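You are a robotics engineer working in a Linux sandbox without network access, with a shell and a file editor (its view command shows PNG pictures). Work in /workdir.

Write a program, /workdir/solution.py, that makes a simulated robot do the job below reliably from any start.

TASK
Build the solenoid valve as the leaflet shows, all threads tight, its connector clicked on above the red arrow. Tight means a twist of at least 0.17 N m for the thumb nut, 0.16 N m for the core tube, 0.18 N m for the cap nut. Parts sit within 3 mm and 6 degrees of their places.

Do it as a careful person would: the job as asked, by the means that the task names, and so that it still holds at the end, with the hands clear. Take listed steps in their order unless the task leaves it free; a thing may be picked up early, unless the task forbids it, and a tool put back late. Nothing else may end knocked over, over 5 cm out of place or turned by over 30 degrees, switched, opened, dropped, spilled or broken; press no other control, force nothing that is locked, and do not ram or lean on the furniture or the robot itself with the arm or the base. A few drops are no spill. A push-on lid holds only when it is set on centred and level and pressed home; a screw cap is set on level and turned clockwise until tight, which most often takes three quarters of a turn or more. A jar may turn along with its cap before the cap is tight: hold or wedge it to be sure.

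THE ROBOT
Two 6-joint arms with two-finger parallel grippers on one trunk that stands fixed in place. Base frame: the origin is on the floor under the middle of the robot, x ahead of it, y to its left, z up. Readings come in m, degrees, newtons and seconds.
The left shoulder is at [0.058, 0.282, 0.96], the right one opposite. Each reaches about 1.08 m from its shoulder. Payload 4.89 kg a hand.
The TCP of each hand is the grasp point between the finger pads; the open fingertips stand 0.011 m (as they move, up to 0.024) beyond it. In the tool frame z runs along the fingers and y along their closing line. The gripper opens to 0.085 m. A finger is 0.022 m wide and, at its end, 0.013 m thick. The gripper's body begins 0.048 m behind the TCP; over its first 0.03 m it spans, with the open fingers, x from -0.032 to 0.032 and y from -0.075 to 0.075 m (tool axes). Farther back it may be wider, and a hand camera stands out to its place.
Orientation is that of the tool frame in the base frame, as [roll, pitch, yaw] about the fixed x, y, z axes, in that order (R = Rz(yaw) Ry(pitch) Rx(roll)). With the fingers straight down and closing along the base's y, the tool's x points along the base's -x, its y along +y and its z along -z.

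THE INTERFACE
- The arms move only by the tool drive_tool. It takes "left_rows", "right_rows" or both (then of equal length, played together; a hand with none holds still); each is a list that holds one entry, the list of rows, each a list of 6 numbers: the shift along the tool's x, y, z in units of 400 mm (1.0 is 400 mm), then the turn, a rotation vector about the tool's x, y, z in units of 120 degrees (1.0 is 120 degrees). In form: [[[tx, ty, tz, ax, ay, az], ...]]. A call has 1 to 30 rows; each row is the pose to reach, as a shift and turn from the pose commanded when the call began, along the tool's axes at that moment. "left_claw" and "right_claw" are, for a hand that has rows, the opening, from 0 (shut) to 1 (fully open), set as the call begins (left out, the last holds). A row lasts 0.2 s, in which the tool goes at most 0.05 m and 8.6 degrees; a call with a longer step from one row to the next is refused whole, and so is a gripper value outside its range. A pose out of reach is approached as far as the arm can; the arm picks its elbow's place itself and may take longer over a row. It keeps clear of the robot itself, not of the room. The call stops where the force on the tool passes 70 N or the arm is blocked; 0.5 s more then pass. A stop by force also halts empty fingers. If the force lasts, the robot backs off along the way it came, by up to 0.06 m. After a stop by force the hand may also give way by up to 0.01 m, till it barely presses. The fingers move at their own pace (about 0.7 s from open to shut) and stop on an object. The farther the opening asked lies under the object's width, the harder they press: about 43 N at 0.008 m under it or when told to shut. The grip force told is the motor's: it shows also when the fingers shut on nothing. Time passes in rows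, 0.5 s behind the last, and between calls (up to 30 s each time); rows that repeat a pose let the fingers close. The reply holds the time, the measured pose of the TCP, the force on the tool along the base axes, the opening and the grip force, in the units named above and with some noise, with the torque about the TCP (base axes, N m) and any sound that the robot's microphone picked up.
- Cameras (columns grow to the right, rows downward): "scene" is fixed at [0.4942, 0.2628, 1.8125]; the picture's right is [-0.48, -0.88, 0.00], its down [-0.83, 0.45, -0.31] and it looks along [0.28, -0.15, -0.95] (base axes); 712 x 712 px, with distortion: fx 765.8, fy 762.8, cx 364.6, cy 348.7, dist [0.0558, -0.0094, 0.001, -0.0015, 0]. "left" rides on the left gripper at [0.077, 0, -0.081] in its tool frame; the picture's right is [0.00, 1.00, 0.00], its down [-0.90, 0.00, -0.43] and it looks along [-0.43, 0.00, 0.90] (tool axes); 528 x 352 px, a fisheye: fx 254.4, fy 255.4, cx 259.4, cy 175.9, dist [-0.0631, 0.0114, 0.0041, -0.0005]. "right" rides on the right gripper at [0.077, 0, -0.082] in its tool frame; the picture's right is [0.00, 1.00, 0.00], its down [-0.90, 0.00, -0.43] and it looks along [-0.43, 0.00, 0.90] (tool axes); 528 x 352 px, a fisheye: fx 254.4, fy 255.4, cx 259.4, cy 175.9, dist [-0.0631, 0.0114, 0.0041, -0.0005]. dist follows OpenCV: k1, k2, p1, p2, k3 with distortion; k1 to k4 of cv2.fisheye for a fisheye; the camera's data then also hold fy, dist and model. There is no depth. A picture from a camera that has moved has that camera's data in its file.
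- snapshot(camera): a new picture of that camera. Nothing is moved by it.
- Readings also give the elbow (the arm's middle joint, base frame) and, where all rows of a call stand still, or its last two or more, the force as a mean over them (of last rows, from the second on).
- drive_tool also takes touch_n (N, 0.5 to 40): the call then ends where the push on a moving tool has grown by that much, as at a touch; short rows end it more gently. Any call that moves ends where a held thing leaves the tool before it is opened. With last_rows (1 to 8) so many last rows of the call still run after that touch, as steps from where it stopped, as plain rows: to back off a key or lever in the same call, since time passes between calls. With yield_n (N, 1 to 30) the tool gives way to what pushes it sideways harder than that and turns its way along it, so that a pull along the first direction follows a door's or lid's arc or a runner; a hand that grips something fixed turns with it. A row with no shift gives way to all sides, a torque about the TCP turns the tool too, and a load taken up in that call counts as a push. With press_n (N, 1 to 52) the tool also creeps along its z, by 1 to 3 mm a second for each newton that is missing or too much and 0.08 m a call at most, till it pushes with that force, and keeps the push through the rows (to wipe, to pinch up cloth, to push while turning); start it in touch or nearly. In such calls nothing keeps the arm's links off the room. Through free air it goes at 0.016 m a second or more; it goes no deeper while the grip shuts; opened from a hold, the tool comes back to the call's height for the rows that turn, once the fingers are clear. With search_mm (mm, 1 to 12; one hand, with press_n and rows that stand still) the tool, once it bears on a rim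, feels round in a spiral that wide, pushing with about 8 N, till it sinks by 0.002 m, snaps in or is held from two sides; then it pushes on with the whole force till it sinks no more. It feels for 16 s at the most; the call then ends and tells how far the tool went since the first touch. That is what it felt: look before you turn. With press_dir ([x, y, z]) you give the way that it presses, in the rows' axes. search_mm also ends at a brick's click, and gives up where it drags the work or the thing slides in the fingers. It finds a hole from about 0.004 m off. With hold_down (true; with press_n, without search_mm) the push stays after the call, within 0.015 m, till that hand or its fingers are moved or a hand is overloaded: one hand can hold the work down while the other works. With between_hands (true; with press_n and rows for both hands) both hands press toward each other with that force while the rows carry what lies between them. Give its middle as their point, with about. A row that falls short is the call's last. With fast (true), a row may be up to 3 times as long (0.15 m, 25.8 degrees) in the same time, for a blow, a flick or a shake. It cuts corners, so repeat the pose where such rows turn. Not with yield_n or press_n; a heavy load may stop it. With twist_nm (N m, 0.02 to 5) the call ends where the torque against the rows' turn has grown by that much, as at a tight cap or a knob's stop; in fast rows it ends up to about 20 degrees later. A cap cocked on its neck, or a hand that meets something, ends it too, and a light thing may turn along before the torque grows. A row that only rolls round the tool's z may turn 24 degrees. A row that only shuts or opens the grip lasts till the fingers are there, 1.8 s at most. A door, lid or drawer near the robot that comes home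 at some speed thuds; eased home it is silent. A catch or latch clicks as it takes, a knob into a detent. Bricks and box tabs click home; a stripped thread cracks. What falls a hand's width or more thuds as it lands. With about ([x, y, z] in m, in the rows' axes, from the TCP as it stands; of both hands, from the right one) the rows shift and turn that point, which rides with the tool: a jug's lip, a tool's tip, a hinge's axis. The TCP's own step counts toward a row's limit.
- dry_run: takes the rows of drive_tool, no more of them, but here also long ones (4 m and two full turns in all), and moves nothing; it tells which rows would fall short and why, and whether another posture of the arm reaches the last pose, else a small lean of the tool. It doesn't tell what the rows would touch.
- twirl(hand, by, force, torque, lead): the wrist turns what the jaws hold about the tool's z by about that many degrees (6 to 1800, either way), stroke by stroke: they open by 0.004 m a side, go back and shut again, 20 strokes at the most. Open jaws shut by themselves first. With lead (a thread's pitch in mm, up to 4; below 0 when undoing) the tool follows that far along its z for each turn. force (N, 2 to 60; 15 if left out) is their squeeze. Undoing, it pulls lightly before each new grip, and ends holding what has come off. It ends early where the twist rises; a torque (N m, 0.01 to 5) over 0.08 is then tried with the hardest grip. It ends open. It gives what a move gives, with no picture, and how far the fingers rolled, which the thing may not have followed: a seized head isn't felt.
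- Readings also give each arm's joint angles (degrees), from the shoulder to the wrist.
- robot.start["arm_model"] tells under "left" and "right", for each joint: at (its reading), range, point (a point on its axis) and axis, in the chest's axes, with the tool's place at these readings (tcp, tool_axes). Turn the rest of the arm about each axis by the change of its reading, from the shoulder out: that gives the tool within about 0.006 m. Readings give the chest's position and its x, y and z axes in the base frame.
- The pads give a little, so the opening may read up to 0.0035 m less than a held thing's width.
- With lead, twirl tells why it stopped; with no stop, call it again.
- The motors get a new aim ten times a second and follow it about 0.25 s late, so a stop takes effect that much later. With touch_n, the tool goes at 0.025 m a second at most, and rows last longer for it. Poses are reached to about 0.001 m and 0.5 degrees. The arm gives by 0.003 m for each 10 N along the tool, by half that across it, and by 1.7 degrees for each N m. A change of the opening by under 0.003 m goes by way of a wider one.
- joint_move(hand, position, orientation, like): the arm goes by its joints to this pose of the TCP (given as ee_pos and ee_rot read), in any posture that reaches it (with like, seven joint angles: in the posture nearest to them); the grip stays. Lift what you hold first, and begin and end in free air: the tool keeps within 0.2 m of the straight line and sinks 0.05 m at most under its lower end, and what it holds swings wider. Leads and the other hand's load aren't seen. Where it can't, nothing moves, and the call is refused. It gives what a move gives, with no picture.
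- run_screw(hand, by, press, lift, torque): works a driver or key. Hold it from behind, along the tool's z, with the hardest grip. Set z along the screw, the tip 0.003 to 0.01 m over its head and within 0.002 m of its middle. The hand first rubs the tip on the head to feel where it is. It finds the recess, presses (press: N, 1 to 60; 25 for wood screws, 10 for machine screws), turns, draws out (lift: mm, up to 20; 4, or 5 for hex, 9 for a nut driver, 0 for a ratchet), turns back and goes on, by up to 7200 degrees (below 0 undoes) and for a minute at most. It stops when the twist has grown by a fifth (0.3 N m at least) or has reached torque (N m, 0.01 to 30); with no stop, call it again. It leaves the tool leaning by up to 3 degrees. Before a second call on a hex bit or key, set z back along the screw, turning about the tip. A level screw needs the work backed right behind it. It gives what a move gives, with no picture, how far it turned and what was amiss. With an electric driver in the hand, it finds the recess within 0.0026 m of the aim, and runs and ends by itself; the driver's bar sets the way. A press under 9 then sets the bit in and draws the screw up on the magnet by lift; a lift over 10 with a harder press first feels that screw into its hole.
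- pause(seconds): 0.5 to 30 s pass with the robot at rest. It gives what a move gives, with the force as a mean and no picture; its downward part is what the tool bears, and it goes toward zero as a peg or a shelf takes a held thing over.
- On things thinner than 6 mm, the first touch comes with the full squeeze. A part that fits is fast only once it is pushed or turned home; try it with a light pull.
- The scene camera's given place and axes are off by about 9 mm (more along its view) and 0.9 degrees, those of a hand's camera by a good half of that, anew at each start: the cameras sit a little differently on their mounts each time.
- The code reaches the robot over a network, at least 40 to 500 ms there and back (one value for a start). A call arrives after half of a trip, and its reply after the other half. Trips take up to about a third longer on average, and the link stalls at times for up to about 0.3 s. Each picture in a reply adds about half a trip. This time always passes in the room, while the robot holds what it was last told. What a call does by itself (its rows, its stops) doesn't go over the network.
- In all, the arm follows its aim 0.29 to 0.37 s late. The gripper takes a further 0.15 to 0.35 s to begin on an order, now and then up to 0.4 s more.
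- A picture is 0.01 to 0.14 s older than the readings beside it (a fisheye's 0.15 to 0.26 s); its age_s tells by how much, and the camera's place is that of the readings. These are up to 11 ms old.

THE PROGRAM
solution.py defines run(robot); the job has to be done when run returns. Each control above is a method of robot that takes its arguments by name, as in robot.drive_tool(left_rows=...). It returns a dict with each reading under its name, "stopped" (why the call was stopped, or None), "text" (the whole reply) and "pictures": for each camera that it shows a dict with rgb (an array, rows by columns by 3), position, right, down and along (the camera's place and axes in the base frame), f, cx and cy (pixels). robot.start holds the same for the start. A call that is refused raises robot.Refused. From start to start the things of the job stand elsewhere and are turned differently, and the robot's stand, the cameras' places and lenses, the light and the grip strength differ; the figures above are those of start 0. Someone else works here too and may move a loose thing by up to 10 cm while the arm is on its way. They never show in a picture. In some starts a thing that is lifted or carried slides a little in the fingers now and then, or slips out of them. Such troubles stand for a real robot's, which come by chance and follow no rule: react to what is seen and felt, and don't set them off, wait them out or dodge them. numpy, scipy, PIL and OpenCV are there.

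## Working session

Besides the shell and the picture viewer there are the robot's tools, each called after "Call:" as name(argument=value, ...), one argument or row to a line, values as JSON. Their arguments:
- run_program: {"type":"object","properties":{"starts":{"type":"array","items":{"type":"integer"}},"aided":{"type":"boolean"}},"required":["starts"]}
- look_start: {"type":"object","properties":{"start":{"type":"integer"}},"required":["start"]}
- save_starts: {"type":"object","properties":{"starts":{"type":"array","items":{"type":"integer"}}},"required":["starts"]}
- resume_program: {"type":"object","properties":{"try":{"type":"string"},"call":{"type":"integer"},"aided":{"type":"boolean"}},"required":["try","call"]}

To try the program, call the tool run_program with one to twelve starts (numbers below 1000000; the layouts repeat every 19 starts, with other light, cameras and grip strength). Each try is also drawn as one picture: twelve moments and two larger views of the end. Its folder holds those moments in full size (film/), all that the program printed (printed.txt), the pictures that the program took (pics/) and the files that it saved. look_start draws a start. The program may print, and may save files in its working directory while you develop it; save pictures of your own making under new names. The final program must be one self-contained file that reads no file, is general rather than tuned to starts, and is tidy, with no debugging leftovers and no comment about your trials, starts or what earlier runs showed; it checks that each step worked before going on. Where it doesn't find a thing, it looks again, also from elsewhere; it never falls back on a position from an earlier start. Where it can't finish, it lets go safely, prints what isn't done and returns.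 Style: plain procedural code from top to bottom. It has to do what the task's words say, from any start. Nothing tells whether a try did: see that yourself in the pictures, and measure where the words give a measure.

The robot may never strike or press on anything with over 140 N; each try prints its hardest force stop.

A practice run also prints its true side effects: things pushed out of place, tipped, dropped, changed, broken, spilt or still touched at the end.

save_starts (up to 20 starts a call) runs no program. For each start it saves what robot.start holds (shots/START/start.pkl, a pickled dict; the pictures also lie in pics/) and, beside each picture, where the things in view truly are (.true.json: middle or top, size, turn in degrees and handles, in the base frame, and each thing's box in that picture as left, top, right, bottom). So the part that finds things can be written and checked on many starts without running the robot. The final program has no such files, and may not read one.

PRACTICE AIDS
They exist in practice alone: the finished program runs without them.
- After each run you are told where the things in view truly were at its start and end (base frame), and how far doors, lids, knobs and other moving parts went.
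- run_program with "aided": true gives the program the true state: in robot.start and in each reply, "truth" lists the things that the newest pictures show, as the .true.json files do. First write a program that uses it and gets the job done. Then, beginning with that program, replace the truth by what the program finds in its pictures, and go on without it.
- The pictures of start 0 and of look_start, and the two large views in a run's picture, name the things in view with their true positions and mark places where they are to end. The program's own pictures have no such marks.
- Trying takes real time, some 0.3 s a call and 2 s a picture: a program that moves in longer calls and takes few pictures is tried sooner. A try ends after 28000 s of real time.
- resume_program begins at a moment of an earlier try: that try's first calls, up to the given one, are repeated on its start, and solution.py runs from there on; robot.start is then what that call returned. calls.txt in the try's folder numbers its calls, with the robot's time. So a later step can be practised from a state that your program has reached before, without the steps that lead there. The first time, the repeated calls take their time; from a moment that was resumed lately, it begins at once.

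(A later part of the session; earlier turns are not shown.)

```bash
cd /workdir; ls; wc -l src/*.py; cat src/a_head.py src/b_vision.py
```

```text
dev
pics
runs
shots
solution.py
src
start0
tmp
  206 src/a_head.py
  171 src/b_vision.py
  235 src/c_motion.py
  329 src/d_survey.py
  189 src/e_hold.py
  363 src/f_build.py
 1493 total
"""Builds the solenoid valve of the leaflet. Lengths are in mm, angles in degrees."""
import math
from collections import namedtuple
from functools import lru_cache
from itertools import islice
from types import SimpleNamespace

import cv2
import numpy as np
from scipy.spatial.transform import Rotation

HANDS = ('left', 'right')
S = SimpleNamespace()   # the robot, its newest readings and all that has been found out


# ---------------------------------------------------------------- frames and shapes

def frame(shift=(0, 0, 0), turn=(0, 0, 0)):
    T = np.eye(4)
    T[:3, :3] = cv2.Rodrigues(np.radians(np.asarray(turn, float)))[0]
    T[:3, 3] = shift
    return T


def inv(T):
    return np.linalg.inv(T)


def apply(T, points):
    return points @ T[:3, :3].T + T[:3, 3]


def wrap(angle, period=360):
    return (angle + period / 2) % period - period / 2


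def norm(v):
    return np.linalg.norm(v, axis=-1)


def yaw_of(T):
    return math.degrees(math.atan2(T[1, 0], T[0, 0]))


def tilt_of(T):
    return math.degrees(math.acos(np.clip(T[2, 2], -1, 1)))


def apart(a, b):
    return math.dist(a[:2], b[:2])


def heading(yaw):
    return np.array([math.cos(math.radians(yaw)), math.sin(math.radians(yaw)), 0])


def box(half_x, half_y, corner, z0, z1, x=0, y=0):
    """A shape is a tuple of such upright prisms; the last number tells solid from hollow."""
    return x, y, half_x, half_y, corner, z0, z1, 1


def rod(radius, z0, z1, x=0):
    return box(radius, radius, radius, z0, z1, x)


def bore(radius, z0, z1, x=0):
    return x, 0, radius, radius, radius, z0 - 0.01, z1 + 0.01, -1


def inside(shape, P, skin=0.15):
    found = np.zeros(P.shape[:-1], bool)
    for x, y, hx, hy, corner, z0, z1, sign in shape:
        off = np.hypot(np.maximum(abs(P[..., 0] - x) - hx + corner, 0),
                       np.maximum(abs(P[..., 1] - y) - hy + corner, 0)) - corner
        hit = (off < -sign * skin) & (P[..., 2] > z0 + sign * skin) & (P[..., 2] < z1 - sign * skin)
        found = found | hit if sign > 0 else found & ~hit
    return found


@lru_cache(None)
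def outline(prism, step):
    """Evenly spaced points round a prism's cross-section, and the tangents there."""
    x, y, hx, hy, corner = prism[:5]
    angle = (np.arange(257) + 0.5) * np.pi / 128
    normal = np.c_[np.cos(angle), np.sin(angle)]
    path = (x, y) + np.sign(normal) * (hx - corner, hy - corner) + corner * normal
    run = np.r_[0, np.cumsum(norm(np.diff(path, axis=0)))]
    at = np.linspace(0, run[-1], 4 * max(3, round(run[-1] / step / 4)), endpoint=False)
    points, ahead = (np.c_[np.interp(s, run, path[:, 0]), np.interp(s, run, path[:, 1])] for s in (at, at + 0.05))
    return points, (ahead - points) / norm(ahead - points)[:, None]


@lru_cache(400)
def seen_edges(shape, eye, step):
    """Points and tangents of the rims and side contours that an eye can see (shape's frame)."""
    eye, points, tangents = np.array(eye), [], []
    for prism in shape:
        rim, along = outline(prism, step)
        for z in prism[5:7]:
            points.append(np.c_[rim, np.full(len(rim), z)])
            tangents.append(np.c_[along, np.zeros(len(rim))])
        if prism[7] > 0:
            fine = outline(prism, 0.5)[0]
            ray, middle = fine - eye[:2], prism[:2] - eye[:2]
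            side = np.arctan2(middle[0] * ray[:, 1] - middle[1] * ray[:, 0], ray @ middle)
            heights = np.arange(prism[5] + step / 2, prism[6], step)
            for i in (side.argmin(), side.argmax()):
                points.append(np.c_[np.tile(fine[i], (len(heights), 1)), heights])
                tangents.append(np.tile((0, 0, 1.0), (len(heights), 1)))
    points, tangents = np.vstack(points), np.vstack(tangents)
    ray = (eye - points) / norm(eye - points)[:, None]
    keep = inside(shape, points, -0.2) & (norm(np.cross(ray, tangents)) > 0.3)
    keep[keep] = ~hidden(shape, points[keep], eye)
    return points[keep], tangents[keep]


def hidden(shape, points, eye):
    ray = (eye - points) / norm(eye - points)[:, None]
    return inside(shape, points[:, None] + np.r_[0, np.geomspace(0.6, 90, 28)][:, None] * ray[:, None]).any(1)


@lru_cache(None)
def cloud(shape, step):
    """Points all over the outside of a shape."""
    points = []
    for prism in (p for p in shape if p[7] > 0):
        rim = outline(prism, step)[0]
        for z in np.linspace(prism[5], prism[6], math.ceil((prism[6] - prism[5]) / step) + 1):
            points.append(np.c_[rim, np.full(len(rim), z)])
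        for share in np.arange(0, 1, step / max(prism[2:4])):
            ring = prism[:2] + share * (outline(prism, step / max(share, 0.01))[0] - prism[:2])
            points += [np.c_[ring, np.full(len(ring), z)] for z in prism[5:7]]
    return np.vstack(points)


def tip_reach(gap):
    """How far the fingertips stand beyond the TCP."""
    return math.sqrt(57.15 ** 2 - (gap / 2 - 5.85) ** 2) - 32.85


def hand_shape(gap):
    """Fingers, knuckles, links, palm, body, wrist and camera in the tool frame."""
    half, tip = round(gap) / 2, tip_reach(round(gap))
    jaws = [prism for side in (-1, 1) for prism in (box(11.5, 7, 1, tip - 40, tip, 0, side * (half + 6.5)),
                                                    box(14, 10, 1, tip - 45, tip - 24, 0, side * (half + 16)),
                                                    box(20, 17, 1, -70, tip - 38, 0, side * (half + 16)))]
    return (*jaws, box(22, 40, 5, -60, -48), box(33, 64 + half / 4, 20, -100, -48), rod(46, -300, -62),
            box(35, 24, 5, -125, -60, 67))


# ---------------------------------------------------------------- the parts

STUD = 48.4     # the studs' distance from the valve's axis
PLUG = 36.4     # the plug's distance from the coil's axis, on the side of the red arrow (-y)

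SHAPES = {
    'valve body': (box(85, 48, 0.5, 0, 7.5), box(60.2, 28.1, 4, 7.5, 39.8), bore(20.2, 34.2, 39.8),
                   bore(10, 16.5, 34.2), rod(3, 39.8, 59.3, STUD), rod(3, 39.8, 59.3, -STUD)),
    'strainer': (rod(8.3, 0, 15), rod(9.1, 15, 16.8), bore(6.5, 1, 16.8)),
    'diaphragm': (rod(18.9, 0.3, 3), rod(13, 3, 5), rod(5.8, 5, 16.6)),
    'large spring': (rod(8.4, 0, 16.5), bore(7, 0, 16.5)),
    'bonnet': (box(60.1, 28, 4, 0, 7.5), rod(17.6, 7.5, 21.2), rod(10.5, 21.2, 29.5), bore(8, 22, 29.5),
               bore(3.75, 0, 7.5, STUD), bore(3.75, 0, 7.5, -STUD)),
    'thumb nut': (rod(12.1, 10.1, 22), rod(6.4, 0, 10.1), bore(3.4, 0, 22)),
    'plunger': (rod(6.8, 0, 31.8), rod(3.4, 31.8, 38.5)),
    'small spring': (rod(5.9, 0, 14.5), bore(4.7, 0, 14.5)),
    'core tube': (rod(9.4, 12.1, 60.7), rod(16.5, 0, 12.1), rod(3.3, 60.7, 73.7)),
    'coil': (box(22, 22, 6, 0, 41.9), box(13.7, 13.4, 1, 0, 11.4, 0, -35.4),
             box(7, 4.7, 1, 11.4, 18.8, 0, -PLUG), bore(10.2, 0, 41.9)),
    'coil ring': (rod(16, 0, 8.4), bore(10.5, 0, 8.4)),
    'cap nut': (rod(13.6, 0, 11.4), rod(9, 11.4, 14.8), bore(3.4, 0, 10)),
    'connector': (box(12.7, 10.85, 1.5, 0, 29.7), box(5.3, 5.5, 1, 14.5, 21.5, 0, -16.3), rod(3.7, 29.7, 29.9)),
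}
# How much redder, bluer and brighter than the mat each part looks (logarithms).
COLOURS = {'valve body': (0.18, -0.27, -0.2), 'strainer': (0.08, -0.03, -0.17), 'diaphragm': (0.21, -0.31, -0.46),
           'large spring': (0.05, -0.02, -0.25), 'bonnet': (0.23, -0.42, -0.04), 'thumb nut': (0.08, -0.03, 0),
           'plunger': (0.02, 0.02, -0.67), 'small spring': (0.06, -0.02, -0.22), 'core tube': (0.12, -0.17, -0.12),
           'coil': (0.09, -0.02, -0.79), 'coil ring': (-0.16, 0.38, -0.44), 'cap nut': (0.21, -0.39, -0.02),
           'connector': (0.09, -0.06, -0.23)}
EITHER_WAY_UP = ('large spring', 'small spring', 'coil ring')

# How an upright part is held: which of its prisms, and how far up it the fingertips end.
GRIPS = {'valve body': (1, 13), 'strainer': (0, 10.5), 'diaphragm': (2, 8), 'large spring': (0, 3.5),
         'bonnet': (1, 9.5), 'thumb nut': (0, 10), 'plunger': (0, 11), 'small spring': (0, 2), 'core tube': (0, 25),
         'coil': (0, 15), 'coil ring': (0, 1.8), 'cap nut': (0, 2), 'connector': (0, 12)}

# The leaflet's steps. Heights are those of the part's foot over the bench: where it enters, where it stops while
# it is held, and where it ends. A thread needs a twist (N m); tips is the fingertips' height while it is run down,
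# and rim their height on the part's widest rim.
Step = namedtuple('Step', 'name mouth stop seat x y twist tips rim', defaults=(0,) * 5)
STEPS = (Step('strainer', 34.2, 29.3, 16.3),
         Step('diaphragm', 39.8, 34, 34),
         Step('large spring', 50.8, 40, 39.2),
         Step('bonnet', 59.5, 39.9, 39.9),
         Step('thumb nut', 59.5, 54.2, 47.6, x=STUD, twist=0.17, tips=63.5, rim=59),
         Step('thumb nut', 59.5, 54.2, 47.6, x=-STUD, twist=0.17, tips=63.5, rim=59),
         Step('plunger', 69.5, 61.9, 61.9),
         Step('small spring', 100.5, 95, 93.7),
         Step('core tube', 108.3, 66.1, 62, twist=0.16, tips=90, rim=67.5),
         Step('coil', 122.7, 74.6, 74.6),
         Step('coil ring', 122.7, 116.8, 116.8),
         Step('cap nut', 135.7, 132.4, 125.8, twist=0.18, tips=129, rim=128),
         Step('connector', 93.5, 92, 86.6, y=-PLUG))
PITCH = 1.0     # of all threads
TIGHT = 0.26    # N m, well over what each thread needs
DRAG = 3.2      # how far the coil turns along while the cap nut is tightened


# ---------------------------------------------------------------- pictures

def make_view(hand, picture, tool_pose, gap):
    """A picture with its camera, a map of its edges' directions (as doubled angles), and where it shows bare mat."""
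    given = np.eye(4)
    u, _, v = np.linalg.svd(np.array([picture['right'], picture['down'], picture['along']]).T)
    given[:3, :3], given[:3, 3] = u @ v, np.asarray(picture['position']) * 1000
    rgb = picture['rgb'].astype(np.float32)
    level = np.sqrt(cv2.GaussianBlur(rgb, (0, 0), 0.6) + 10)
    gx, gy = cv2.Scharr(level, -1, 1, 0) / 16, cv2.Scharr(level, -1, 0, 1) / 16
    energy = (gx * gx + gy * gy).sum(2)
    field = np.dstack([(gx * gx - gy * gy).sum(2), (2 * gx * gy).sum(2)]) / (energy + 0.35)[..., None]
    view = SimpleNamespace(hand=hand, given=given, rgb=rgb, field=field, tool=tool_pose, gap=gap,
                           focal=np.array([picture['f'], picture['fy']]), dist=np.asarray(picture['dist']),
                           centre=np.array([picture['cx'], picture['cy']]))
    view.fingers = grown(silhouette(view, hand_shape(gap)[:-3], tool_pose), 3)
    view.mat = bare_mat(view, energy)
    view.blurred = lru_cache(2)(lambda blur: cv2.GaussianBlur(field, (0, 0), blur))
    return view


def grown(image, radius):
    return cv2.dilate(image, cv2.getStructuringElement(cv2.MORPH_ELLIPSE, (2 * radius + 1,) * 2))


def tint(rgb):
    """How red and how blue a colour is, whatever its brightness."""
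    level = np.log(rgb + 12)
    return level[..., ::2] - level[..., 1:2]


def bare_mat(view, energy):
    """The wide, smooth stretches of the picture that have the mat's colour."""
    rough = cv2.GaussianBlur(energy, (0, 0), 0.8)
    colour = cv2.GaussianBlur(view.rgb, (0, 0), 1.2)
    tints = tint(colour)
    bench = np.stack(np.meshgrid(np.arange(620, 1100, 8), np.arange(S.wall + 70, 560, 8), [S.table]), -1).reshape(-1, 3)
    uv, sighted = in_sight(view, bench[norm(bench - camera(view)[:3, 3]).argsort()])
    likely = tuple(np.int32(uv[sighted][:900]).T[::-1])
    plain = (rough < 0.18 + 3 * np.median(rough[likely])) & (colour[..., 1] > 25) & (colour.min(2) < 240)
    plain &= norm(tints - np.median(tints[likely][plain[likely]], 0)) < 0.13
    _, patches, stats, _ = cv2.connectedComponentsWithStats(1 - grown(np.uint8(~plain), 1), connectivity=4)
    return grown(np.uint8((stats[patches, 4] > 2500) & (patches > 0)), 2)


def silhouette(view, shape, pose):
    mask = np.zeros(view.rgb.shape[:2], np.uint8)
    to_camera = inv(camera(view)) @ pose
    for prism in (p for p in shape if p[7] > 0):
        rim = outline(prism, 3)[0]
        ends = np.vstack([np.c_[rim, np.full(len(rim), z)] for z in prism[5:7]])
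        corners = np.int32(pixels(view, apply(to_camera, ends)) * 16)
        cv2.fillConvexPoly(mask, cv2.convexHull(corners), 1, shift=4)
    return mask


def camera(view):
    return view.given @ S.mount[view.hand]


def pixels(view, Q):
    """Fisheye projection of points given in the camera's frame."""
    k = view.dist
    r = np.hypot(Q[..., 0], Q[..., 1]) + 1e-9
    angle = np.arctan2(r, Q[..., 2])
    a2 = angle * angle
    scale = angle * (1 + a2 * (k[0] + a2 * (k[1] + a2 * (k[2] + a2 * k[3])))) / r
    return Q[..., :2] * scale[..., None] * view.focal + view.centre


def sample(image, uv, how=cv2.INTER_LINEAR):
    return cv2.remap(image, uv.astype(np.float32), None, how)


def in_sight(view, points):
    """The pixels of base-frame points, and which of them lie in the picture and not behind the fingers."""
    Q = apply(inv(camera(view)), points)
    uv = pixels(view, Q)
    framed = ((uv > 4) & (uv < np.array(view.rgb.shape[1::-1]) - 5)).all(-1) & (Q[..., 2] > 0.52 * norm(Q))
    column, row = np.moveaxis(np.int32(uv + 0.5) * framed[..., None], -1, 0)
    local = apply(inv(view.tool), points)
    between = (abs(local[..., 1]) < view.gap / 2 - 1) & (norm(local) < 60)
    return uv, framed & (between | (view.fingers[row, column] == 0))


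def model_edges(view, shape, pose, step, cover=()):
    """The edges of a posed shape in a view: points, pixels, pixel normals, and the pixels' change with the points."""
    eye = camera(view)
    points, tangents = seen_edges(shape, tuple(np.rint(apply(inv(pose), eye[:3, 3]) / 6) * 6 + 0.1), step)
    points, tangents = apply(pose, points), tangents @ pose[:3, :3].T
    uv, keep = in_sight(view, points)
    for other, other_pose in cover:
        keep &= ~hidden(other, apply(inv(other_pose), points), apply(inv(other_pose), eye[:3, 3]))
    points, tangents, uv = points[keep], tangents[keep], uv[keep]
    slope = (pixels(view, apply(inv(eye), points[:, None] + 0.01 * np.eye(3))) - uv[:, None]) / 0.01
    along = np.einsum('ni,nij->nj', tangents, slope)
    return points, uv, np.c_[-along[:, 1], along[:, 0]] / norm(along)[:, None], slope


def edge_support(view, uv, normals, field=None):
    """For each point: near 1 where the picture has an edge with that normal, near 0 on plain or rough ground."""
    found = sample(view.field if field is None else field, uv)
    return found[..., 0] * (normals[:, 0] ** 2 - normals[:, 1] ** 2) + found[..., 1] * 2 * normals.prod(1)


def edge_offsets(view, uv, normals, window):
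    """How far along its normal the edge near each point lies, in pixels, and how sure that is."""
    s = np.arange(-2.5 * window - 1, 2.5 * window + 1.01, 0.25)
    profile = sample(view.rgb, uv[:, None] + s[:, None] * normals[:, None], cv2.INTER_CUBIC)
    rise = norm(profile[:, 4:] - profile[:, :-4]) / np.sqrt(profile.mean(2).clip(0)[:, 2:-2] + 10)
    weight = rise ** 3 * np.exp(-0.5 * (s[2:-2] / window) ** 2) + 1e-9
    weight /= weight.sum(1)[:, None]
    peak = (weight * rise).sum(1)
    return weight @ s[2:-2], peak ** 2 / (peak ** 2 + 1.5 ** 2)


def support(views, shape, pose, cover=()):
    """The share of a posed shape's edges that the views bear out."""
    found = [edge_support(view, uv[None], normals)[0] for view in views
             for _, uv, normals, _ in [model_edges(view, shape, pose, 1.5, cover)] if len(uv)]
    return float(np.concatenate(found).mean()) if found else 0.0


def slide(views, shape, pose, reach, step=1.0, cover=()):
    """The best level shift of a pose, searched on a grid; gives the pose and its support."""
    ticks = np.arange(-reach, reach + 0.1, step)
    shifts = np.stack(np.meshgrid(ticks, ticks), -1).reshape(-1, 2)
    total, count = np.zeros(len(shifts)), 1e-6
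    for view in views:
        _, uv, normals, slope = model_edges(view, shape, pose, max(2.0, shape[0][2] / 10), cover)
        if len(uv):
            field = view.blurred(math.ceil(2 * step * np.abs(slope[:, :2]).max()) / 4)
            total += edge_support(view, uv + np.tensordot(shifts, slope[:, :2], (1, 1)), normals, field).sum(1)
            count += len(uv)
    best = total.argmax()
    return frame((*shifts[best], 0)) @ pose, total[best] / count


def fit(views, shape, pose, give, windows=(2, 1.5, 1, 1, 0.7, 0.7), cover=(), mount_give=(0,) * 6):
    """Draws a pose onto the pictured edges. give: how far it may go along and about x, y, z (base axes).
    With mount_give the camera's seat on the hand is fitted too."""
    stiffness = 0.5 / (np.r_[give, mount_give] + 1e-6) ** 2
    gone = np.zeros(12)
    for window in windows:
        rows, offsets, weights = [], [], []
        for view in views:
            points, uv, normals, slope = model_edges(view, shape, pose, 1.0 + shape[0][2] / 60, cover)
            if len(uv):
                pull = np.einsum('nij,nj->ni', slope, normals)
                eye = camera(view)
                on_camera = pull @ eye[:3, :3]
                rows.append(np.c_[pull, np.radians(np.cross(points - pose[:3, 3], pull)),
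                                  -on_camera, -np.radians(np.cross(apply(inv(eye), points), on_camera))])
                offset, sure = edge_offsets(view, uv, normals, window)
                offsets.append(offset)
                weights.append(sure)
        if not rows:
            break
        J, offset, sure = np.vstack(rows), np.concatenate(offsets), np.concatenate(weights)
        change = np.zeros(12)
        for _ in range(3):
            weight = sure / (1 + ((offset - J @ change) / (0.6 * window)) ** 2)
            change = np.linalg.solve(J.T @ (J * weight[:, None]) + np.diag(stiffness),
                                     J.T @ (weight * offset) - stiffness * gone)
        gone += change
        pose = frame(pose[:3, 3] + change[:3], change[3:6]) @ frame(-pose[:3, 3]) @ pose
        if any(mount_give):
            S.mount[views[0].hand] = S.mount[views[0].hand] @ frame(change[6:9], change[9:])
    return pose
```

```bash
cd /workdir; cat src/c_motion.py
```

```text
# ---------------------------------------------------------------- moving a hand

class Trouble(Exception):
    """A step did not go as meant."""


def tool(hand):
    pose = frame(np.array(S.last[hand + '_ee_pos']) * 1000)
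    pose[:3, :3] = Rotation.from_euler('xyz', S.last[hand + '_ee_rot'], degrees=True).as_matrix()
    return pose


def gap(hand):
    return S.last[hand + '_finger_gap'] * 1000


def force(hand):
    return np.array(S.last.get(hand + '_mean force') or S.last[hand + '_contact_force'])


def tool_at(stance):
    """A stance is x, y, z, yaw and lean. With yaw 0 the camera is on the robot's side and lean tips the fingers ahead."""
    return frame(stance[:3], (0, 0, stance[3])) @ frame(turn=(0, 180 - stance[4], 0))


def stance_of(hand):
    pose, joints = tool(hand), S.last[hand + '_joint angles']
    wound = (joints[6] - joints[0]) * (1 if hand == 'left' else -1)
    yaw = wound + wrap(math.degrees(math.atan2(-pose[0, 1], pose[1, 1])) - wound)
    return np.r_[pose[:3, 3], yaw, math.degrees(math.atan2(-pose[2, 0], -pose[2, 2]))]


def drive(hand, steps, opening=None, **stops):
    """Plays poses given relative to the tool; tells why the call stopped early, if it did."""
    rows = [[*(T[:3, 3] / 400), *(Rotation.from_matrix(T[:3, :3]).as_rotvec(degrees=True) / 120)] for T in steps]
    order = {hand + '_rows': [np.round(rows, 7).tolist()]}
    if opening is not None:
        order[hand + '_claw'] = float(np.clip(opening / 85, 0, 1))
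    S.last = S.robot.drive_tool(**order, **stops)
    return S.last['stopped']


def follow(hand, stances, opening=None, **stops):
    """Plays stances, one a row."""
    for first in range(0, len(stances), 28):
        back = inv(tool(hand))
        stopped = drive(hand, [back @ tool_at(stance) for stance in stances[first:first + 28]], opening, **stops)
        if stopped:
            raise Trouble(f'the {hand} hand was stopped: {stopped}')
    if 5 < norm(tool(hand)[:3, 3] - stances[-1][:3]) < 20:
        shift(hand, stances[-1][:3] - tool(hand)[:3, 3], 4, touch_n=8)
    if norm(tool(hand)[:3, 3] - stances[-1][:3]) > 8:
        raise Trouble(f'the {hand} hand fell short of its aim')


def shift(hand, way, pace=40, **stops):
    """Shifts the tool along the base axes without turning it."""
    way = tool(hand)[:3, :3].T @ way
    count = int(np.clip(math.ceil(norm(way) / pace), 1, 29))
    return drive(hand, [frame(way * min(k + 1, count) / count) for k in range(count + 1)], **stops)


def set_fingers(hand, opening):
    drive(hand, [np.eye(4)] * 3, opening)


def centre(hand, point, goal, within):
    """Nudges the tool till a point of it stands over the goal. Single moves scatter, so the readings decide."""
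    for attempt in range(10):
        pose = tool(hand)
        miss = np.r_[goal[:2] - apply(pose, point)[:2], 0]
        if norm(miss) < within * (1 + attempt / 10):
            return
        way, hop = pose[:3, :3].T @ miss * (1 if norm(miss) > 1.2 else 0.6), pose[2, :3] * 2.5
        drive(hand, [frame(way + hop), frame(way), frame(way)])


def look(hand):
    picture = S.robot.snapshot(camera=hand)['pictures'][hand]
    return make_view(hand, picture, tool(hand), gap(hand))


# ---------------------------------------------------------------- reach and room

CELL = 2
GROUND = np.stack(np.meshgrid(np.arange(300, 1400, CELL), np.arange(-900, 900, CELL), [0], indexing='ij'), -1)[:, :, 0]
MARGINS = (2, 4, 8, 12, 20)
SIDE = {'left': 1, 'right': -1}


def cells(points):
    index = np.rint((points[..., :2] - GROUND[0, 0, :2]) / CELL).astype(int)
    return index[..., 0].clip(0, GROUND.shape[0] - 1), index[..., 1].clip(0, GROUND.shape[1] - 1)


def heights(without=()):
    """A map of how high things stand on the bench."""
    tops = S.clutter.copy()
    for thing in S.things:
        if not any(thing is other for other in without):
            points = apply(thing.pose, cloud(shape_of(thing), 1.5))
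            np.maximum.at(tops, cells(points), points[:, 2] - S.table)
    return tops


def terrain(without=()):
    """That map, widened by each of the margins."""
    tops = heights(without)
    return {margin: grown(tops, margin // CELL) for margin in MARGINS}


def bearing(hand, place):
    return math.degrees(math.atan2(*(place[:2] - S.shoulder[hand][:2])[::-1]))


def wrist_joints(hand, stance, spare=0):
    """Places along the forearm and wrist at a stance, or None if the arm can't take it with so many mm to spare."""
    axis = tool_at(stance)[:3, 2]
    wrist = stance[:3] - 242 * axis
    ray = wrist - S.shoulder[hand]
    pan = bearing(hand, wrist) + SIDE[hand] * math.degrees(math.asin(min(1, 133 / norm(ray[:2]))))
    across = heading(pan + 90)
    out = np.cross(axis, across)
    knuckle = wrist - 100 * out / norm(out)
    arm = knuckle + SIDE[hand] * 133 * across - S.shoulder[hand]
    forearm = S.shoulder[hand] + np.outer((1, 0.87, 0.74), arm)
    if not 260 < norm(arm) < 814 - spare or abs(stance[3] - pan) > 164 - min(spare, 12) or \
            min(forearm[0, 1] - 78 - spare, wrist[1] - 105, stance[1] - 110) < S.wall:
        return None
    return np.vstack([forearm, wrist, knuckle, knuckle - 25 * out, (knuckle + forearm[0]) / 2])


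def bulk(hand, stance, opening, load=None):
    """Points on the arm, the hand and what it holds, with their heights over the bench. None if out of reach."""
    joints = wrist_joints(hand, stance)
    if joints is None:
        return None
    pose = tool_at(stance)
    points = [apply(pose, cloud(hand_shape(opening), 7)), *(joints[:, None] + cloud((rod(42, -46, 0),), 14))]
    if load:
        points.append(apply(pose @ load.in_tool, cloud(shape_of(load), 5)))
    return np.vstack(points) - (0, 0, S.table)


def room(hand, stance, opening, maps, load=None):
    """The widest margin that the hand keeps from all things at a stance; 0 if it doesn't fit or reach."""
    points = bulk(hand, stance, opening, load)
    if points is None:
        return 0
    at = cells(points)
    return max([margin for margin in MARGINS if (maps[margin][at] - points[:, 2]).max() < 0.5 or
                not maps[margin][at].any()], default=0)


def slack(name):
    """How high a held part is kept over all things, for it may slide down in the fingers."""
    return 6 + min(20, max(prism[6] for prism in SHAPES[name]) - GRIPS[name][1])


def floors(hand, way, opening, maps, load):
    """How low the tool may pass at each stance of a way, with a wide, a middling and a narrow margin round things."""
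    found = np.full((3, len(way)), np.inf)
    for i, stance in enumerate(way):
        height = min(stance[2], S.table + 130)
        points = bulk(hand, np.r_[stance[:2], height, stance[3:]], opening, load)
        if points is not None:
            at = cells(points)
            found[:, i] = [height + (maps[margin][at] - points[:, 2]).max() for margin in (12, 8, 4)]
    return found


def route(hand, goal, opening, maps, load=None):
    """Stances that lead over all things to just above the goal, no higher than needed. None if there is no way.
    A load is carried round things where that keeps it lower."""
    start, best = stance_of(hand), (np.inf, None)
    lift, run = slack(load.name) if load else 18, goal - start
    across = np.r_[-run[1], run[0], 0, 0, 0] / 100
    for pull, bends in ((0, (0, 12, -12, 24, -24, 40, -40) if load and apart(start, goal) > 80 else (0,)), (130, (0,))):
        for bend in bends:
            corners = np.array([start] + [s + share * run + bend * across - np.r_[pull * heading(bearing(hand, s)), 0, 0]
                                          for s, share in ((start, 0.25 * (not pull)), (goal, -0.25 * (not pull)))] + [goal])
            way = resampled(corners * (1, 1, 0, 1, 1), 12, 6)
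            way[:, 2] = np.linspace(start[2], goal[2], len(way))
            for tightness, floor in enumerate(floors(hand, way, opening, maps, load) + lift):
                floor = np.maximum(floor, np.r_[start[2], np.zeros(len(way) - 2), goal[2]] if load else way[:, 2])
                floor = np.minimum(np.maximum.accumulate(floor), np.maximum.accumulate(floor[::-1])[::-1])
                floor = (floor - 14 * abs(np.arange(len(way)) - np.arange(len(way))[:, None])).max(1)
                path = np.c_[way[:, :2], floor, way[:, 3:]]
                cost = floor.max() + floor[-1] + floor.mean() + 90 * tightness + pull + abs(bend) / 4
                if cost < best[0] and all(wrist_joints(hand, stance) is not None for stance in path):
                    best = cost, path
        if best[0] < 3 * max(start[2], goal[2]) + 340:
            break
    return best[1]


def resampled(corners, pace, turn):
    run = np.diff(corners, axis=0)
    rows = np.r_[0, np.cumsum(np.maximum(norm(run[:, :3]) / pace, norm(run[:, 3:]) / turn) + 1e-9)]
    at = np.linspace(0, rows[-1], math.ceil(rows[-1]) + 1)
    return np.array([np.interp(at, rows, column) for column in corners.T]).T


def travel(hand, goal, opening=85, without=()):
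    """Takes a hand over all things to a stance, or to as little above it as is clear of them."""
    other = HANDS[hand == 'left']
    if apart(tool(other)[:3, 3], parking(other)) > 30 and apart(goal, parking(hand)) > 30:
        travel(other, parking(other))
    load = S.held[hand]
    opening = gap(hand) if load else opening
    path = route(hand, goal, max(opening, gap(hand)), terrain([load, *without]), load)
    if path is None:
        raise Trouble(f'no free way for the {hand} hand')
    pace = 16 if load else 36
    rows = np.vstack([resampled(np.array([stance_of(hand), path[0]]), pace, 7), resampled(path, pace, 7.6), path[-1]])
    if load:
        follow(hand, rows[1:])
        check_grip(hand)
    else:
        if abs(opening - gap(hand)) > 3 and path[0, 2] > stance_of(hand)[2] + 3:
            shift(hand, (0, 0, path[0, 2] - stance_of(hand)[2]))
            rows = np.vstack([resampled(path, pace, 7.6), path[-1]])
        follow(hand, np.vstack([rows[1:], rows[-1]]), opening)


def parking(hand):
    return np.array([430, 380 * SIDE[hand], S.table + 240, 0, 0])


def check_grip(hand):
    if gap(hand) < S.held[hand].width - 3:
        name, S.held[hand] = S.held[hand].name, None
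        raise Trouble(f'the {name} is not in the fingers')
```

```bash
cd /workdir; cat src/d_survey.py
```

```text
# ---------------------------------------------------------------- finding the things

def new_thing(name, pose, extra=()):
    return SimpleNamespace(name=name, pose=pose, extra=extra)


def shape_of(thing):
    """A thing's shape; the valve's grows with what is built on it."""
    return SHAPES[thing.name] + thing.extra


def middle_of(thing):
    return apply(thing.pose, cloud(SHAPES[thing.name], 3)).mean(0)


def is_round(prism):
    return prism[2] == prism[4]


@lru_cache(None)
def rest_poses(name):
    """The ways in which a part can lie on the bench, upright first."""
    points, poses = cloud(SHAPES[name], 1.0), [np.eye(4)]
    for spin in (0,) if is_round(SHAPES[name][0]) else (0, 90, 180, 270):
        profile = apply(frame(turn=(0, 0, spin)), points)[:, ::2]
        hull = cv2.convexHull(np.float32(profile))[:, 0]
        for a, b in zip(hull, np.roll(hull, -1, 0)):
            tilt = math.degrees(math.atan2(*(b - a)[::-1]))
            stable = norm(b - a) > 7.5 and 0.05 < (profile.mean(0) - a) @ (b - a) / norm(b - a) ** 2 < 0.95
            if stable and (20 < tilt < 175 or abs(tilt) > 175 and spin == 0 and name not in EITHER_WAY_UP):
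                turned = frame(turn=(0, tilt, 0)) @ frame(turn=(0, 0, spin))
                lying = apply(turned, points)
                poses.append(frame(-np.r_[lying.mean(0)[:2], lying[:, 2].min()]) @ turned)
    return poses


def set_aside(views, things):
    """Splits into patches what the views show besides the mat, the fingers and these things."""
    for view in views:
        known = sum((silhouette(view, shape_of(thing), thing.pose) for thing in things), np.zeros_like(view.mat))
        view.known = (grown(known, 3) > 0) | (view.fingers > 0)
        view.patches = cv2.connectedComponents(np.uint8(~view.known & (view.mat == 0)))[1]


def ground_cover(views, things):
    """For each cell of the bench: whether it is seen past these things, and whether it is seen to be bare."""
    set_aside(views, things)
    bare, seen, ground = 0, 0, np.float32(GROUND + (0, 0, S.table + 3))
    for view in views:
        uv, sighted = map(np.concatenate, zip(*(in_sight(view, strip) for strip in np.array_split(ground, 20))))
        ray = camera(view)[:3, 3] - ground
        weight = sighted * (ray[..., 2] / norm(ray)) ** 3 * (sample(np.uint8(view.known), uv, cv2.INTER_NEAREST) == 0)
        bare, seen = bare + weight * sample(view.mat, uv, cv2.INTER_NEAREST), seen + weight
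    return seen > 0.06, (seen > 0.06) & (bare > 0.25 * seen)


def lumps(seen, bare):
    """The middles and radii of the covered patches of the bench, leaving out its edges and the like."""
    covered = np.uint8(seen & ~bare & (abs(GROUND[..., 0] - 850) < 290) & (GROUND[..., 1] > S.wall + 72) & (GROUND[..., 1] < 660))
    lines = sum(cv2.morphologyEx(covered, cv2.MORPH_OPEN, np.ones(size)) for size in ((1, 141), (141, 1)))
    depth = cv2.distanceTransform(np.uint8(covered > lines), cv2.DIST_L2, 5) * CELL
    peaks, found = (depth == grown(depth, 4)) & (depth > 4.9), []
    for radius, place in sorted(zip(depth[peaks], GROUND[peaks].tolist()), reverse=True):
        if all(apart(place, other) > 1.3 * wide + 4 for other, wide in found):
            found.append((place, radius))
    return [(np.array(place) + (0, 0, S.table), radius) for place, radius in found]


def nearest(views, place, count):
    """The views that show a place best."""
    corners = place + np.array([(12, 0, 0), (-12, 0, 0), (0, 12, 0), (0, -12, 0), (0, 0, 25)])
    clear = [view for view in views if in_sight(view, corners)[1].all()]
    return sorted(clear, key=lambda view: norm(camera(view)[:3, 3] - place))[:count]


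def colour_of(view, mask):
    """How much redder, bluer and brighter than the mat round it a part of a picture is."""
    x, y, width, height = cv2.boundingRect(mask)
    crop = np.s_[max(y - 20, 0):y + height + 20, max(x - 20, 0):x + width + 20]
    core, mat, rgb = cv2.erode(mask[crop], np.ones((3, 3))) > 0, view.mat[crop] > 0, view.rgb[crop]
    if not (core.any() and mat.any()):
        return np.zeros(3)
    red, green, blue = np.log((rgb[core].mean(0) + 12) / (np.median(rgb[mat], 0) + 12))
    return np.array([red - green, blue - green, green])


def colour_fit(name, colour):
    odd = (colour - COLOURS[name]) / (np.array((0.08, 0.08, 0.35)) + 0.3 * np.abs(COLOURS[name]))
    return math.exp(-0.25 * odd @ odd)


def could_be(views, place, names):
    """Those parts that the patch at a place may be, going by its size and colour where it shows smallest."""
    found = []
    for view in views:
        uv, sighted = in_sight(view, place + (0, 0, 4))
        column, row = np.int32(uv + 0.5)
        if sighted and view.patches[row, column]:
            mask = np.uint8(view.patches == view.patches[row, column])
            found.append((math.sqrt(mask.sum()) * norm(camera(view)[:3, 3] - place) / view.focal[0], colour_of(view, mask)))
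    size, colour = min(found, key=lambda f: f[0], default=(0, np.zeros(3)))
    spans = {name: np.sort(np.ptp(cloud(SHAPES[name], 3), axis=0)) for name in names}
    return [name for name, span in spans.items() if colour_fit(name, colour) > 0.25 and
            0.55 * math.sqrt(span[0] * span[1]) < size < 1.5 * math.sqrt(span[1] * span[2]) + 12]


def has_bright_rim(views, pose):
    """Tells the strainer from the large spring, which stands as wide and as high."""
    ring, gleam = np.array([heading(angle) for angle in range(0, 360, 15)]), []
    for view in views:
        rim, hole = (sample(view.rgb, in_sight(view, apply(pose, radius * ring + (0, 0, 16.6)))[0][None])[0].mean(1) + 12
                     for radius in (7.8, 2.5))
        gleam.append(np.percentile(rim, 30) / hole.mean())
    return np.mean(gleam) > 1.45


def likeness(views, name, shape, pose):
    """How well a posed part explains the views: by its edges, by filling its patch of the picture, and by colour."""
    fills, colours = [], []
    for view in views:
        mask = np.uint8(silhouette(view, shape, pose) > view.known)
        labels = view.patches[mask > 0]
        if labels.any():
            left, top, width, height = cv2.boundingRect(mask)
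            crop = np.s_[max(top - 20, 0):top + height + 20, max(left - 20, 0):left + width + 20]
            beyond = np.isin(view.patches[crop], labels[labels > 0]) > grown(mask[crop], 3)
            fills.append((labels > 0).sum() / (len(labels) + beyond.sum()))
            colours.append(colour_of(view, mask))
    if not fills:
        return 0.0
    score = support(views, shape, pose) * np.mean(sorted(fills)[len(fills) // 3:]) * colour_fit(name, np.mean(colours, 0))
    if name in ('strainer', 'large spring') and tilt_of(pose) < 5 and has_bright_rim(views, pose) != (name == 'strainer'):
        return score / 2
    return score * len(fills) / len(views)


def match(views, name, place, rests, reach):
    """The best likeness and pose of a part near a place, lying in one of these ways."""
    shape, best = SHAPES[name] + (S.valve.extra if name == 'valve body' else ()), (0, None)
    for rest in rests:
        turns = not is_round(shape[0]) or 5 < tilt_of(rest) < 175
        step = 6 if shape[0][2] > 50 else 15
        starts = [frame(place, (0, 0, yaw)) @ rest for yaw in range(0, 360 if turns else 1, step)]
        found = [slide(views[:2 if turns else None], shape, start, reach, max(1.5, reach / 12)) for start in starts]
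        for pose, _ in sorted(found, key=lambda f: -f[1])[:3]:
            if likeness(views, name, shape, pose) > 0.02:
                pose = fit(views, shape, slide(views, shape, pose, 4)[0], (3, 3, 0, 0, 0, 8 * turns), (3, 2, 1.5, 1))
                score = likeness(views, name, shape, pose) * (1 if tilt_of(rest) < 5 else 0.85)
                best = max(best, (score, pose), key=lambda b: b[0])
    return best


def recognise(views, things, wanted, upright, least):
    """Adds to the things those wanted parts that a patch on the bench resembles enough, the likeliest first."""
    offers = []
    for place, radius in lumps(*ground_cover(views, things)) if wanted else ():
        chosen = nearest(views, place, 4)
        for name in could_be(chosen, place, set(wanted)):
            wide, long = (max(pick(prism[2:4]) for prism in SHAPES[name]) for pick in (min, max))
            if (wide / 2 if upright else min(wide / 2, 4)) < radius < wide + 16:
                score, pose = match(chosen, name, place, rest_poses(name)[:1 if upright else None], long - wide + 14)
                doubts = sum(name == other and apart(place, there) < 20 for other, there in S.doubted)
                offers += [(score / (1 + doubts), pose, name)] * int(score > least)
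    for score, pose, name in sorted(offers, key=lambda offer: -offer[0]):
        thing = new_thing(name, pose, S.valve.extra if name == 'valve body' else ())
        if name in wanted and all(apart(middle_of(thing), middle_of(other)) > 18 for other in things):
            wanted.remove(name)
            things.append(thing)
            note('seen', name, round(score, 2), pose[:3, 3], round(yaw_of(pose)), round(tilt_of(pose)))


def clutter_of(seen, bare, things):
    """How high to take all else on the bench to be: like the leaflet, it rises behind its front edge.
    A patch that only hugs a known thing is that thing's shadow."""
    beside = np.zeros_like(bare)
    for thing in things:
        points = apply(thing.pose, cloud(shape_of(thing), 2))
        covered = np.zeros(bare.shape, np.uint8)
        covered[cells(points)] = 1
        beside |= cv2.distanceTransform(1 - covered, cv2.DIST_L2, 5) * CELL < 16 + 0.3 * np.ptp(points[:, 2])
    unknown = np.uint8(~bare & (seen | (grown(np.uint8(beside), 8) == 0)) & np.maximum.accumulate(bare, 0))
    patches = cv2.connectedComponents(cv2.morphologyEx(unknown, cv2.MORPH_OPEN, np.ones((4, 4))))[1]
    unknown = np.isin(patches, patches[(patches > 0) & ~beside])
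    rows = np.arange(len(GROUND))[:, None]
    depth = (rows - np.maximum.accumulate(np.where(unknown, 0, rows), 0)) * CELL
    return np.float32(unknown * np.minimum(15 + 1.9 * depth, np.where(GROUND[..., 0] > 850, 280, 45)))


def sweep(hand, number):
    """Pictures of a hand's half of the bench; each sweep looks from other places."""
    side, aside, height = SIDE[hand], (0, 70, -50)[number % 3], S.table + (160, 140, 180)[number % 3]
    end = 520 if hand == 'left' else -S.wall - 200
    plan = [(660, y, 90) for y in np.linspace(end, 30, 4)] + [(850, y, -90) for y in np.linspace(100, end - 40, 3)]
    return [view_from(hand, (x, side * (y + aside), height, side * (yaw - aside / 2), 0)) for x, y, yaw in plan]


def view_from(hand, stance):
    """A picture from a stance, or from as near to it as the arm gets freely."""
    stance, maps = np.array(stance, float), terrain()
    for _ in range(20):
        raised = stance + (0, 0, 40, 0, 0)
        if wrist_joints(hand, raised, 4) is not None and room(hand, raised, 85, maps) >= 12:
            break
        way, facing = (480, 270 * SIDE[hand]) - stance[:2], bearing(hand, stance) + 11 * SIDE[hand]
        stance[:3] += (*12 * way / norm(way), 6)
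        stance[3] = np.clip(stance[3], facing - 150, facing + 150)
    travel(hand, stance)
    return look(hand)


def find_wall():
    """A wall stands just beyond the bench's right end, which shows as a long straight edge."""
    ys, borne, count = np.arange(-850, -450, 1.5), 0, 8
    lines = np.stack(np.meshgrid(np.arange(630, 1000, 5.0), ys, [S.table]), -1)[:, :, 0]
    for x, height in ((740, 230), (780, 150), (680, 190)):
        view = view_from('right', (x, -320, S.table + height, 0, 0))
        uv, sighted = in_sight(view, lines)
        along = np.gradient(uv, axis=1)
        double = 2 * np.arctan2(along[..., 0], -along[..., 1])
        borne += ((sample(view.field, uv) * np.dstack([np.cos(double), np.sin(double)])).sum(2) * sighted).sum(1)
        count += sighted.sum(1)
        score = borne / count
        end = ys[score.argmax()]
        note('wall', end, score.max(), score[abs(ys - end) > 12].max())
        if score.max() > 0.1 + 1.3 * score[abs(ys - end) > 12].max():
            S.wall = end - 55
            return
    raise Trouble('the end of the bench is not to be seen')


def find_valve(views):
    """Looks for the valve in the views, and tells whether it is there. Its arrow is taken to face as before."""
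    found = []
    recognise(views, found, ['valve body'], True, 0.28)
    if found:
        turned = S.valve.pose is not None and abs(wrap(yaw_of(found[0].pose) - yaw_of(S.valve.pose))) > 90
        S.valve.pose, S.sighted = found[0].pose @ frame(turn=(0, 0, 180 * turned)), {}
    return bool(found)


def survey():
    """Finds the valve and all parts that are still to be built, and maps what else stands on the bench."""
    if S.wall == GROUND[0, 0, 1]:
        find_wall()
    views = [view for hand in HANDS for view in sweep(hand, S.sweeps)]
    S.sweeps += 1
    half = len(views) // 2
    if not (find_valve(views) if S.calibrated else find_valve(views[:half]) or find_valve(views[half:])):
        raise Trouble('the valve body is not to be seen')
    if not S.calibrated:
        S.things = [S.valve]
        S.clutter = np.maximum(clutter_of(*ground_cover(views, S.things), S.things), 80)
        calibrate()
    things, wanted = [S.valve], [step.name for step in STEPS[S.done:]]
    recognise(views, things, wanted, True, 0.35)
    recognise(views, things, wanted, S.sweeps == 1, 0.16)
    S.things, S.clutter = things, clutter_of(*ground_cover(views, things), things)


def arrow_side(views, pose):
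    """1 if the red arrow shows on the -y side of this pose of the valve, -1 if on the other, 0 if on neither."""
    patch, counts = np.array([(x, y, 7.5) for x in range(-12, 13) for y in range(-47, -29)]), [0, 0]
    for view in views:
        for side in (0, 1):
            uv, sighted = in_sight(view, apply(pose @ frame(turn=(0, 0, 180 * side)), patch))
            tints = tint(sample(view.rgb, uv[None])[0])
            counts[side] += (sighted & (tints[:, 0] > 0.55) & (tints[:, 0] + tints[:, 1] > 0.35)).sum()
    note('arrow', *counts)
    return int(counts[0] > 3 * counts[1] + 30) - int(counts[1] > 3 * counts[0] + 30)


def views_of_valve(hand, plan):
    """Pictures from stances given as distance ahead and aside, height, yaw and lean, as the arm faces the valve."""
    place = S.valve.pose[:3, 3]
    facing = bearing(hand, place) + 9 * SIDE[hand]
    return [view_from(hand, (*(place + ahead * heading(facing) + aside * heading(facing + 90) + (0, 0, height)),
                             facing + yaw, lean)) for ahead, aside, height, yaw, lean in plan]


def seat_camera(views, pose):
    """Fits a hand camera's seat and the valve body's pose to views of the body; gives that pose."""
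    shape, hand, mount_give, tries = SHAPES['valve body'], views[0].hand, (4, 4, 4, 0.5, 0.5, 0.5), []
    for seat in [(x, y, 0) for x in (-7, 0, 7) for y in (-7, 0, 7)]:
        S.mount[hand] = frame(seat)
        tried = slide(views[1::2], shape, pose, 20, 2)[0]
        tried = fit(views[1::2], shape, tried, (9, 9, 0, 0, 0, 3), (6, 4, 3, 2), mount_give=mount_give)
        tries.append((support(views[1::2], shape, tried), S.mount[hand], tried))
    _, S.mount[hand], pose = max(tries, key=lambda t: t[0])
    pose = fit(views, shape, pose, (9, 9, 0, 0, 0, 3), (4, 3, 2, 1.5), mount_give=mount_give)
    return fit(views, shape, pose, (3, 3, 1, 0, 0, 1), (2, 1.5, 1, 1, 0.7, 0.7, 0.7), mount_give=mount_give)


def calibrate():
    """Finds from pictures of the valve body how each camera really sits on its hand, and where the arrow is."""
    for hand in HANDS:
        views = views_of_valve(hand, ((-30, 0, 110, 0, 35), (0, -60, 110, -20, 0), (0, 0, 100, -45, 0),
                                      (0, 0, 100, -135, 0), (-60, 0, 150, -155, 0), (0, 60, 110, 20, 0),
                                      (0, 0, 100, 45, 0), (0, 0, 100, 135, 0)))
        pose = seat_camera(views, frame((0, 0, S.table - S.valve.pose[2, 3])) @ S.valve.pose)
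        scores = [support([view], SHAPES['valve body'], pose) for view in views]
        note('calibrated', hand, pose[:3, 3], yaw_of(pose), S.mount[hand][:3, 3], np.array(scores))
        if min(scores) < max(0.35, 0.7 * np.median(scores)):
            S.mount[hand] = np.eye(4)
            raise Trouble('the pictures of the valve body disagree')
        side = arrow_side(views, pose)
        if not side:
            raise Trouble('the red arrow is not to be seen')
        S.valve.pose = S.sighted[hand] = pose @ frame(turn=(0, 0, 90 - 90 * side))
        S.level[hand] = pose[2, 3]
    S.calibrated = True


def sight_valve(hand):
    """The valve's pose as this arm's own readings have it."""
    if hand not in S.sighted:
        shape, pose = shape_of(S.valve), S.valve.pose.copy()
        pose[2, 3] = S.level[hand]
        views = views_of_valve(hand, [(0, 0, 100, yaw, 0) for yaw in (-135, -45, 45, 135)])
        pose = fit(views, shape, slide(views, shape, pose, 12, 1.5)[0], (3, 3, 0, 0, 0, 4), (4, 3, 2, 1.5, 1, 0.7, 0.7))
        note('sighted', hand, pose[:3, 3], yaw_of(pose), support(views, shape, pose))
        if support(views, shape, pose) < 0.4:
            raise Trouble('the valve is not where it was')
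        if arrow_side(views, pose) < 0:
            S.valve.pose = pose @ frame(turn=(0, 0, 180))
            raise Trouble('the valve has been turned round')
        S.valve.pose = S.sighted[hand] = pose
    return S.sighted[hand]
```

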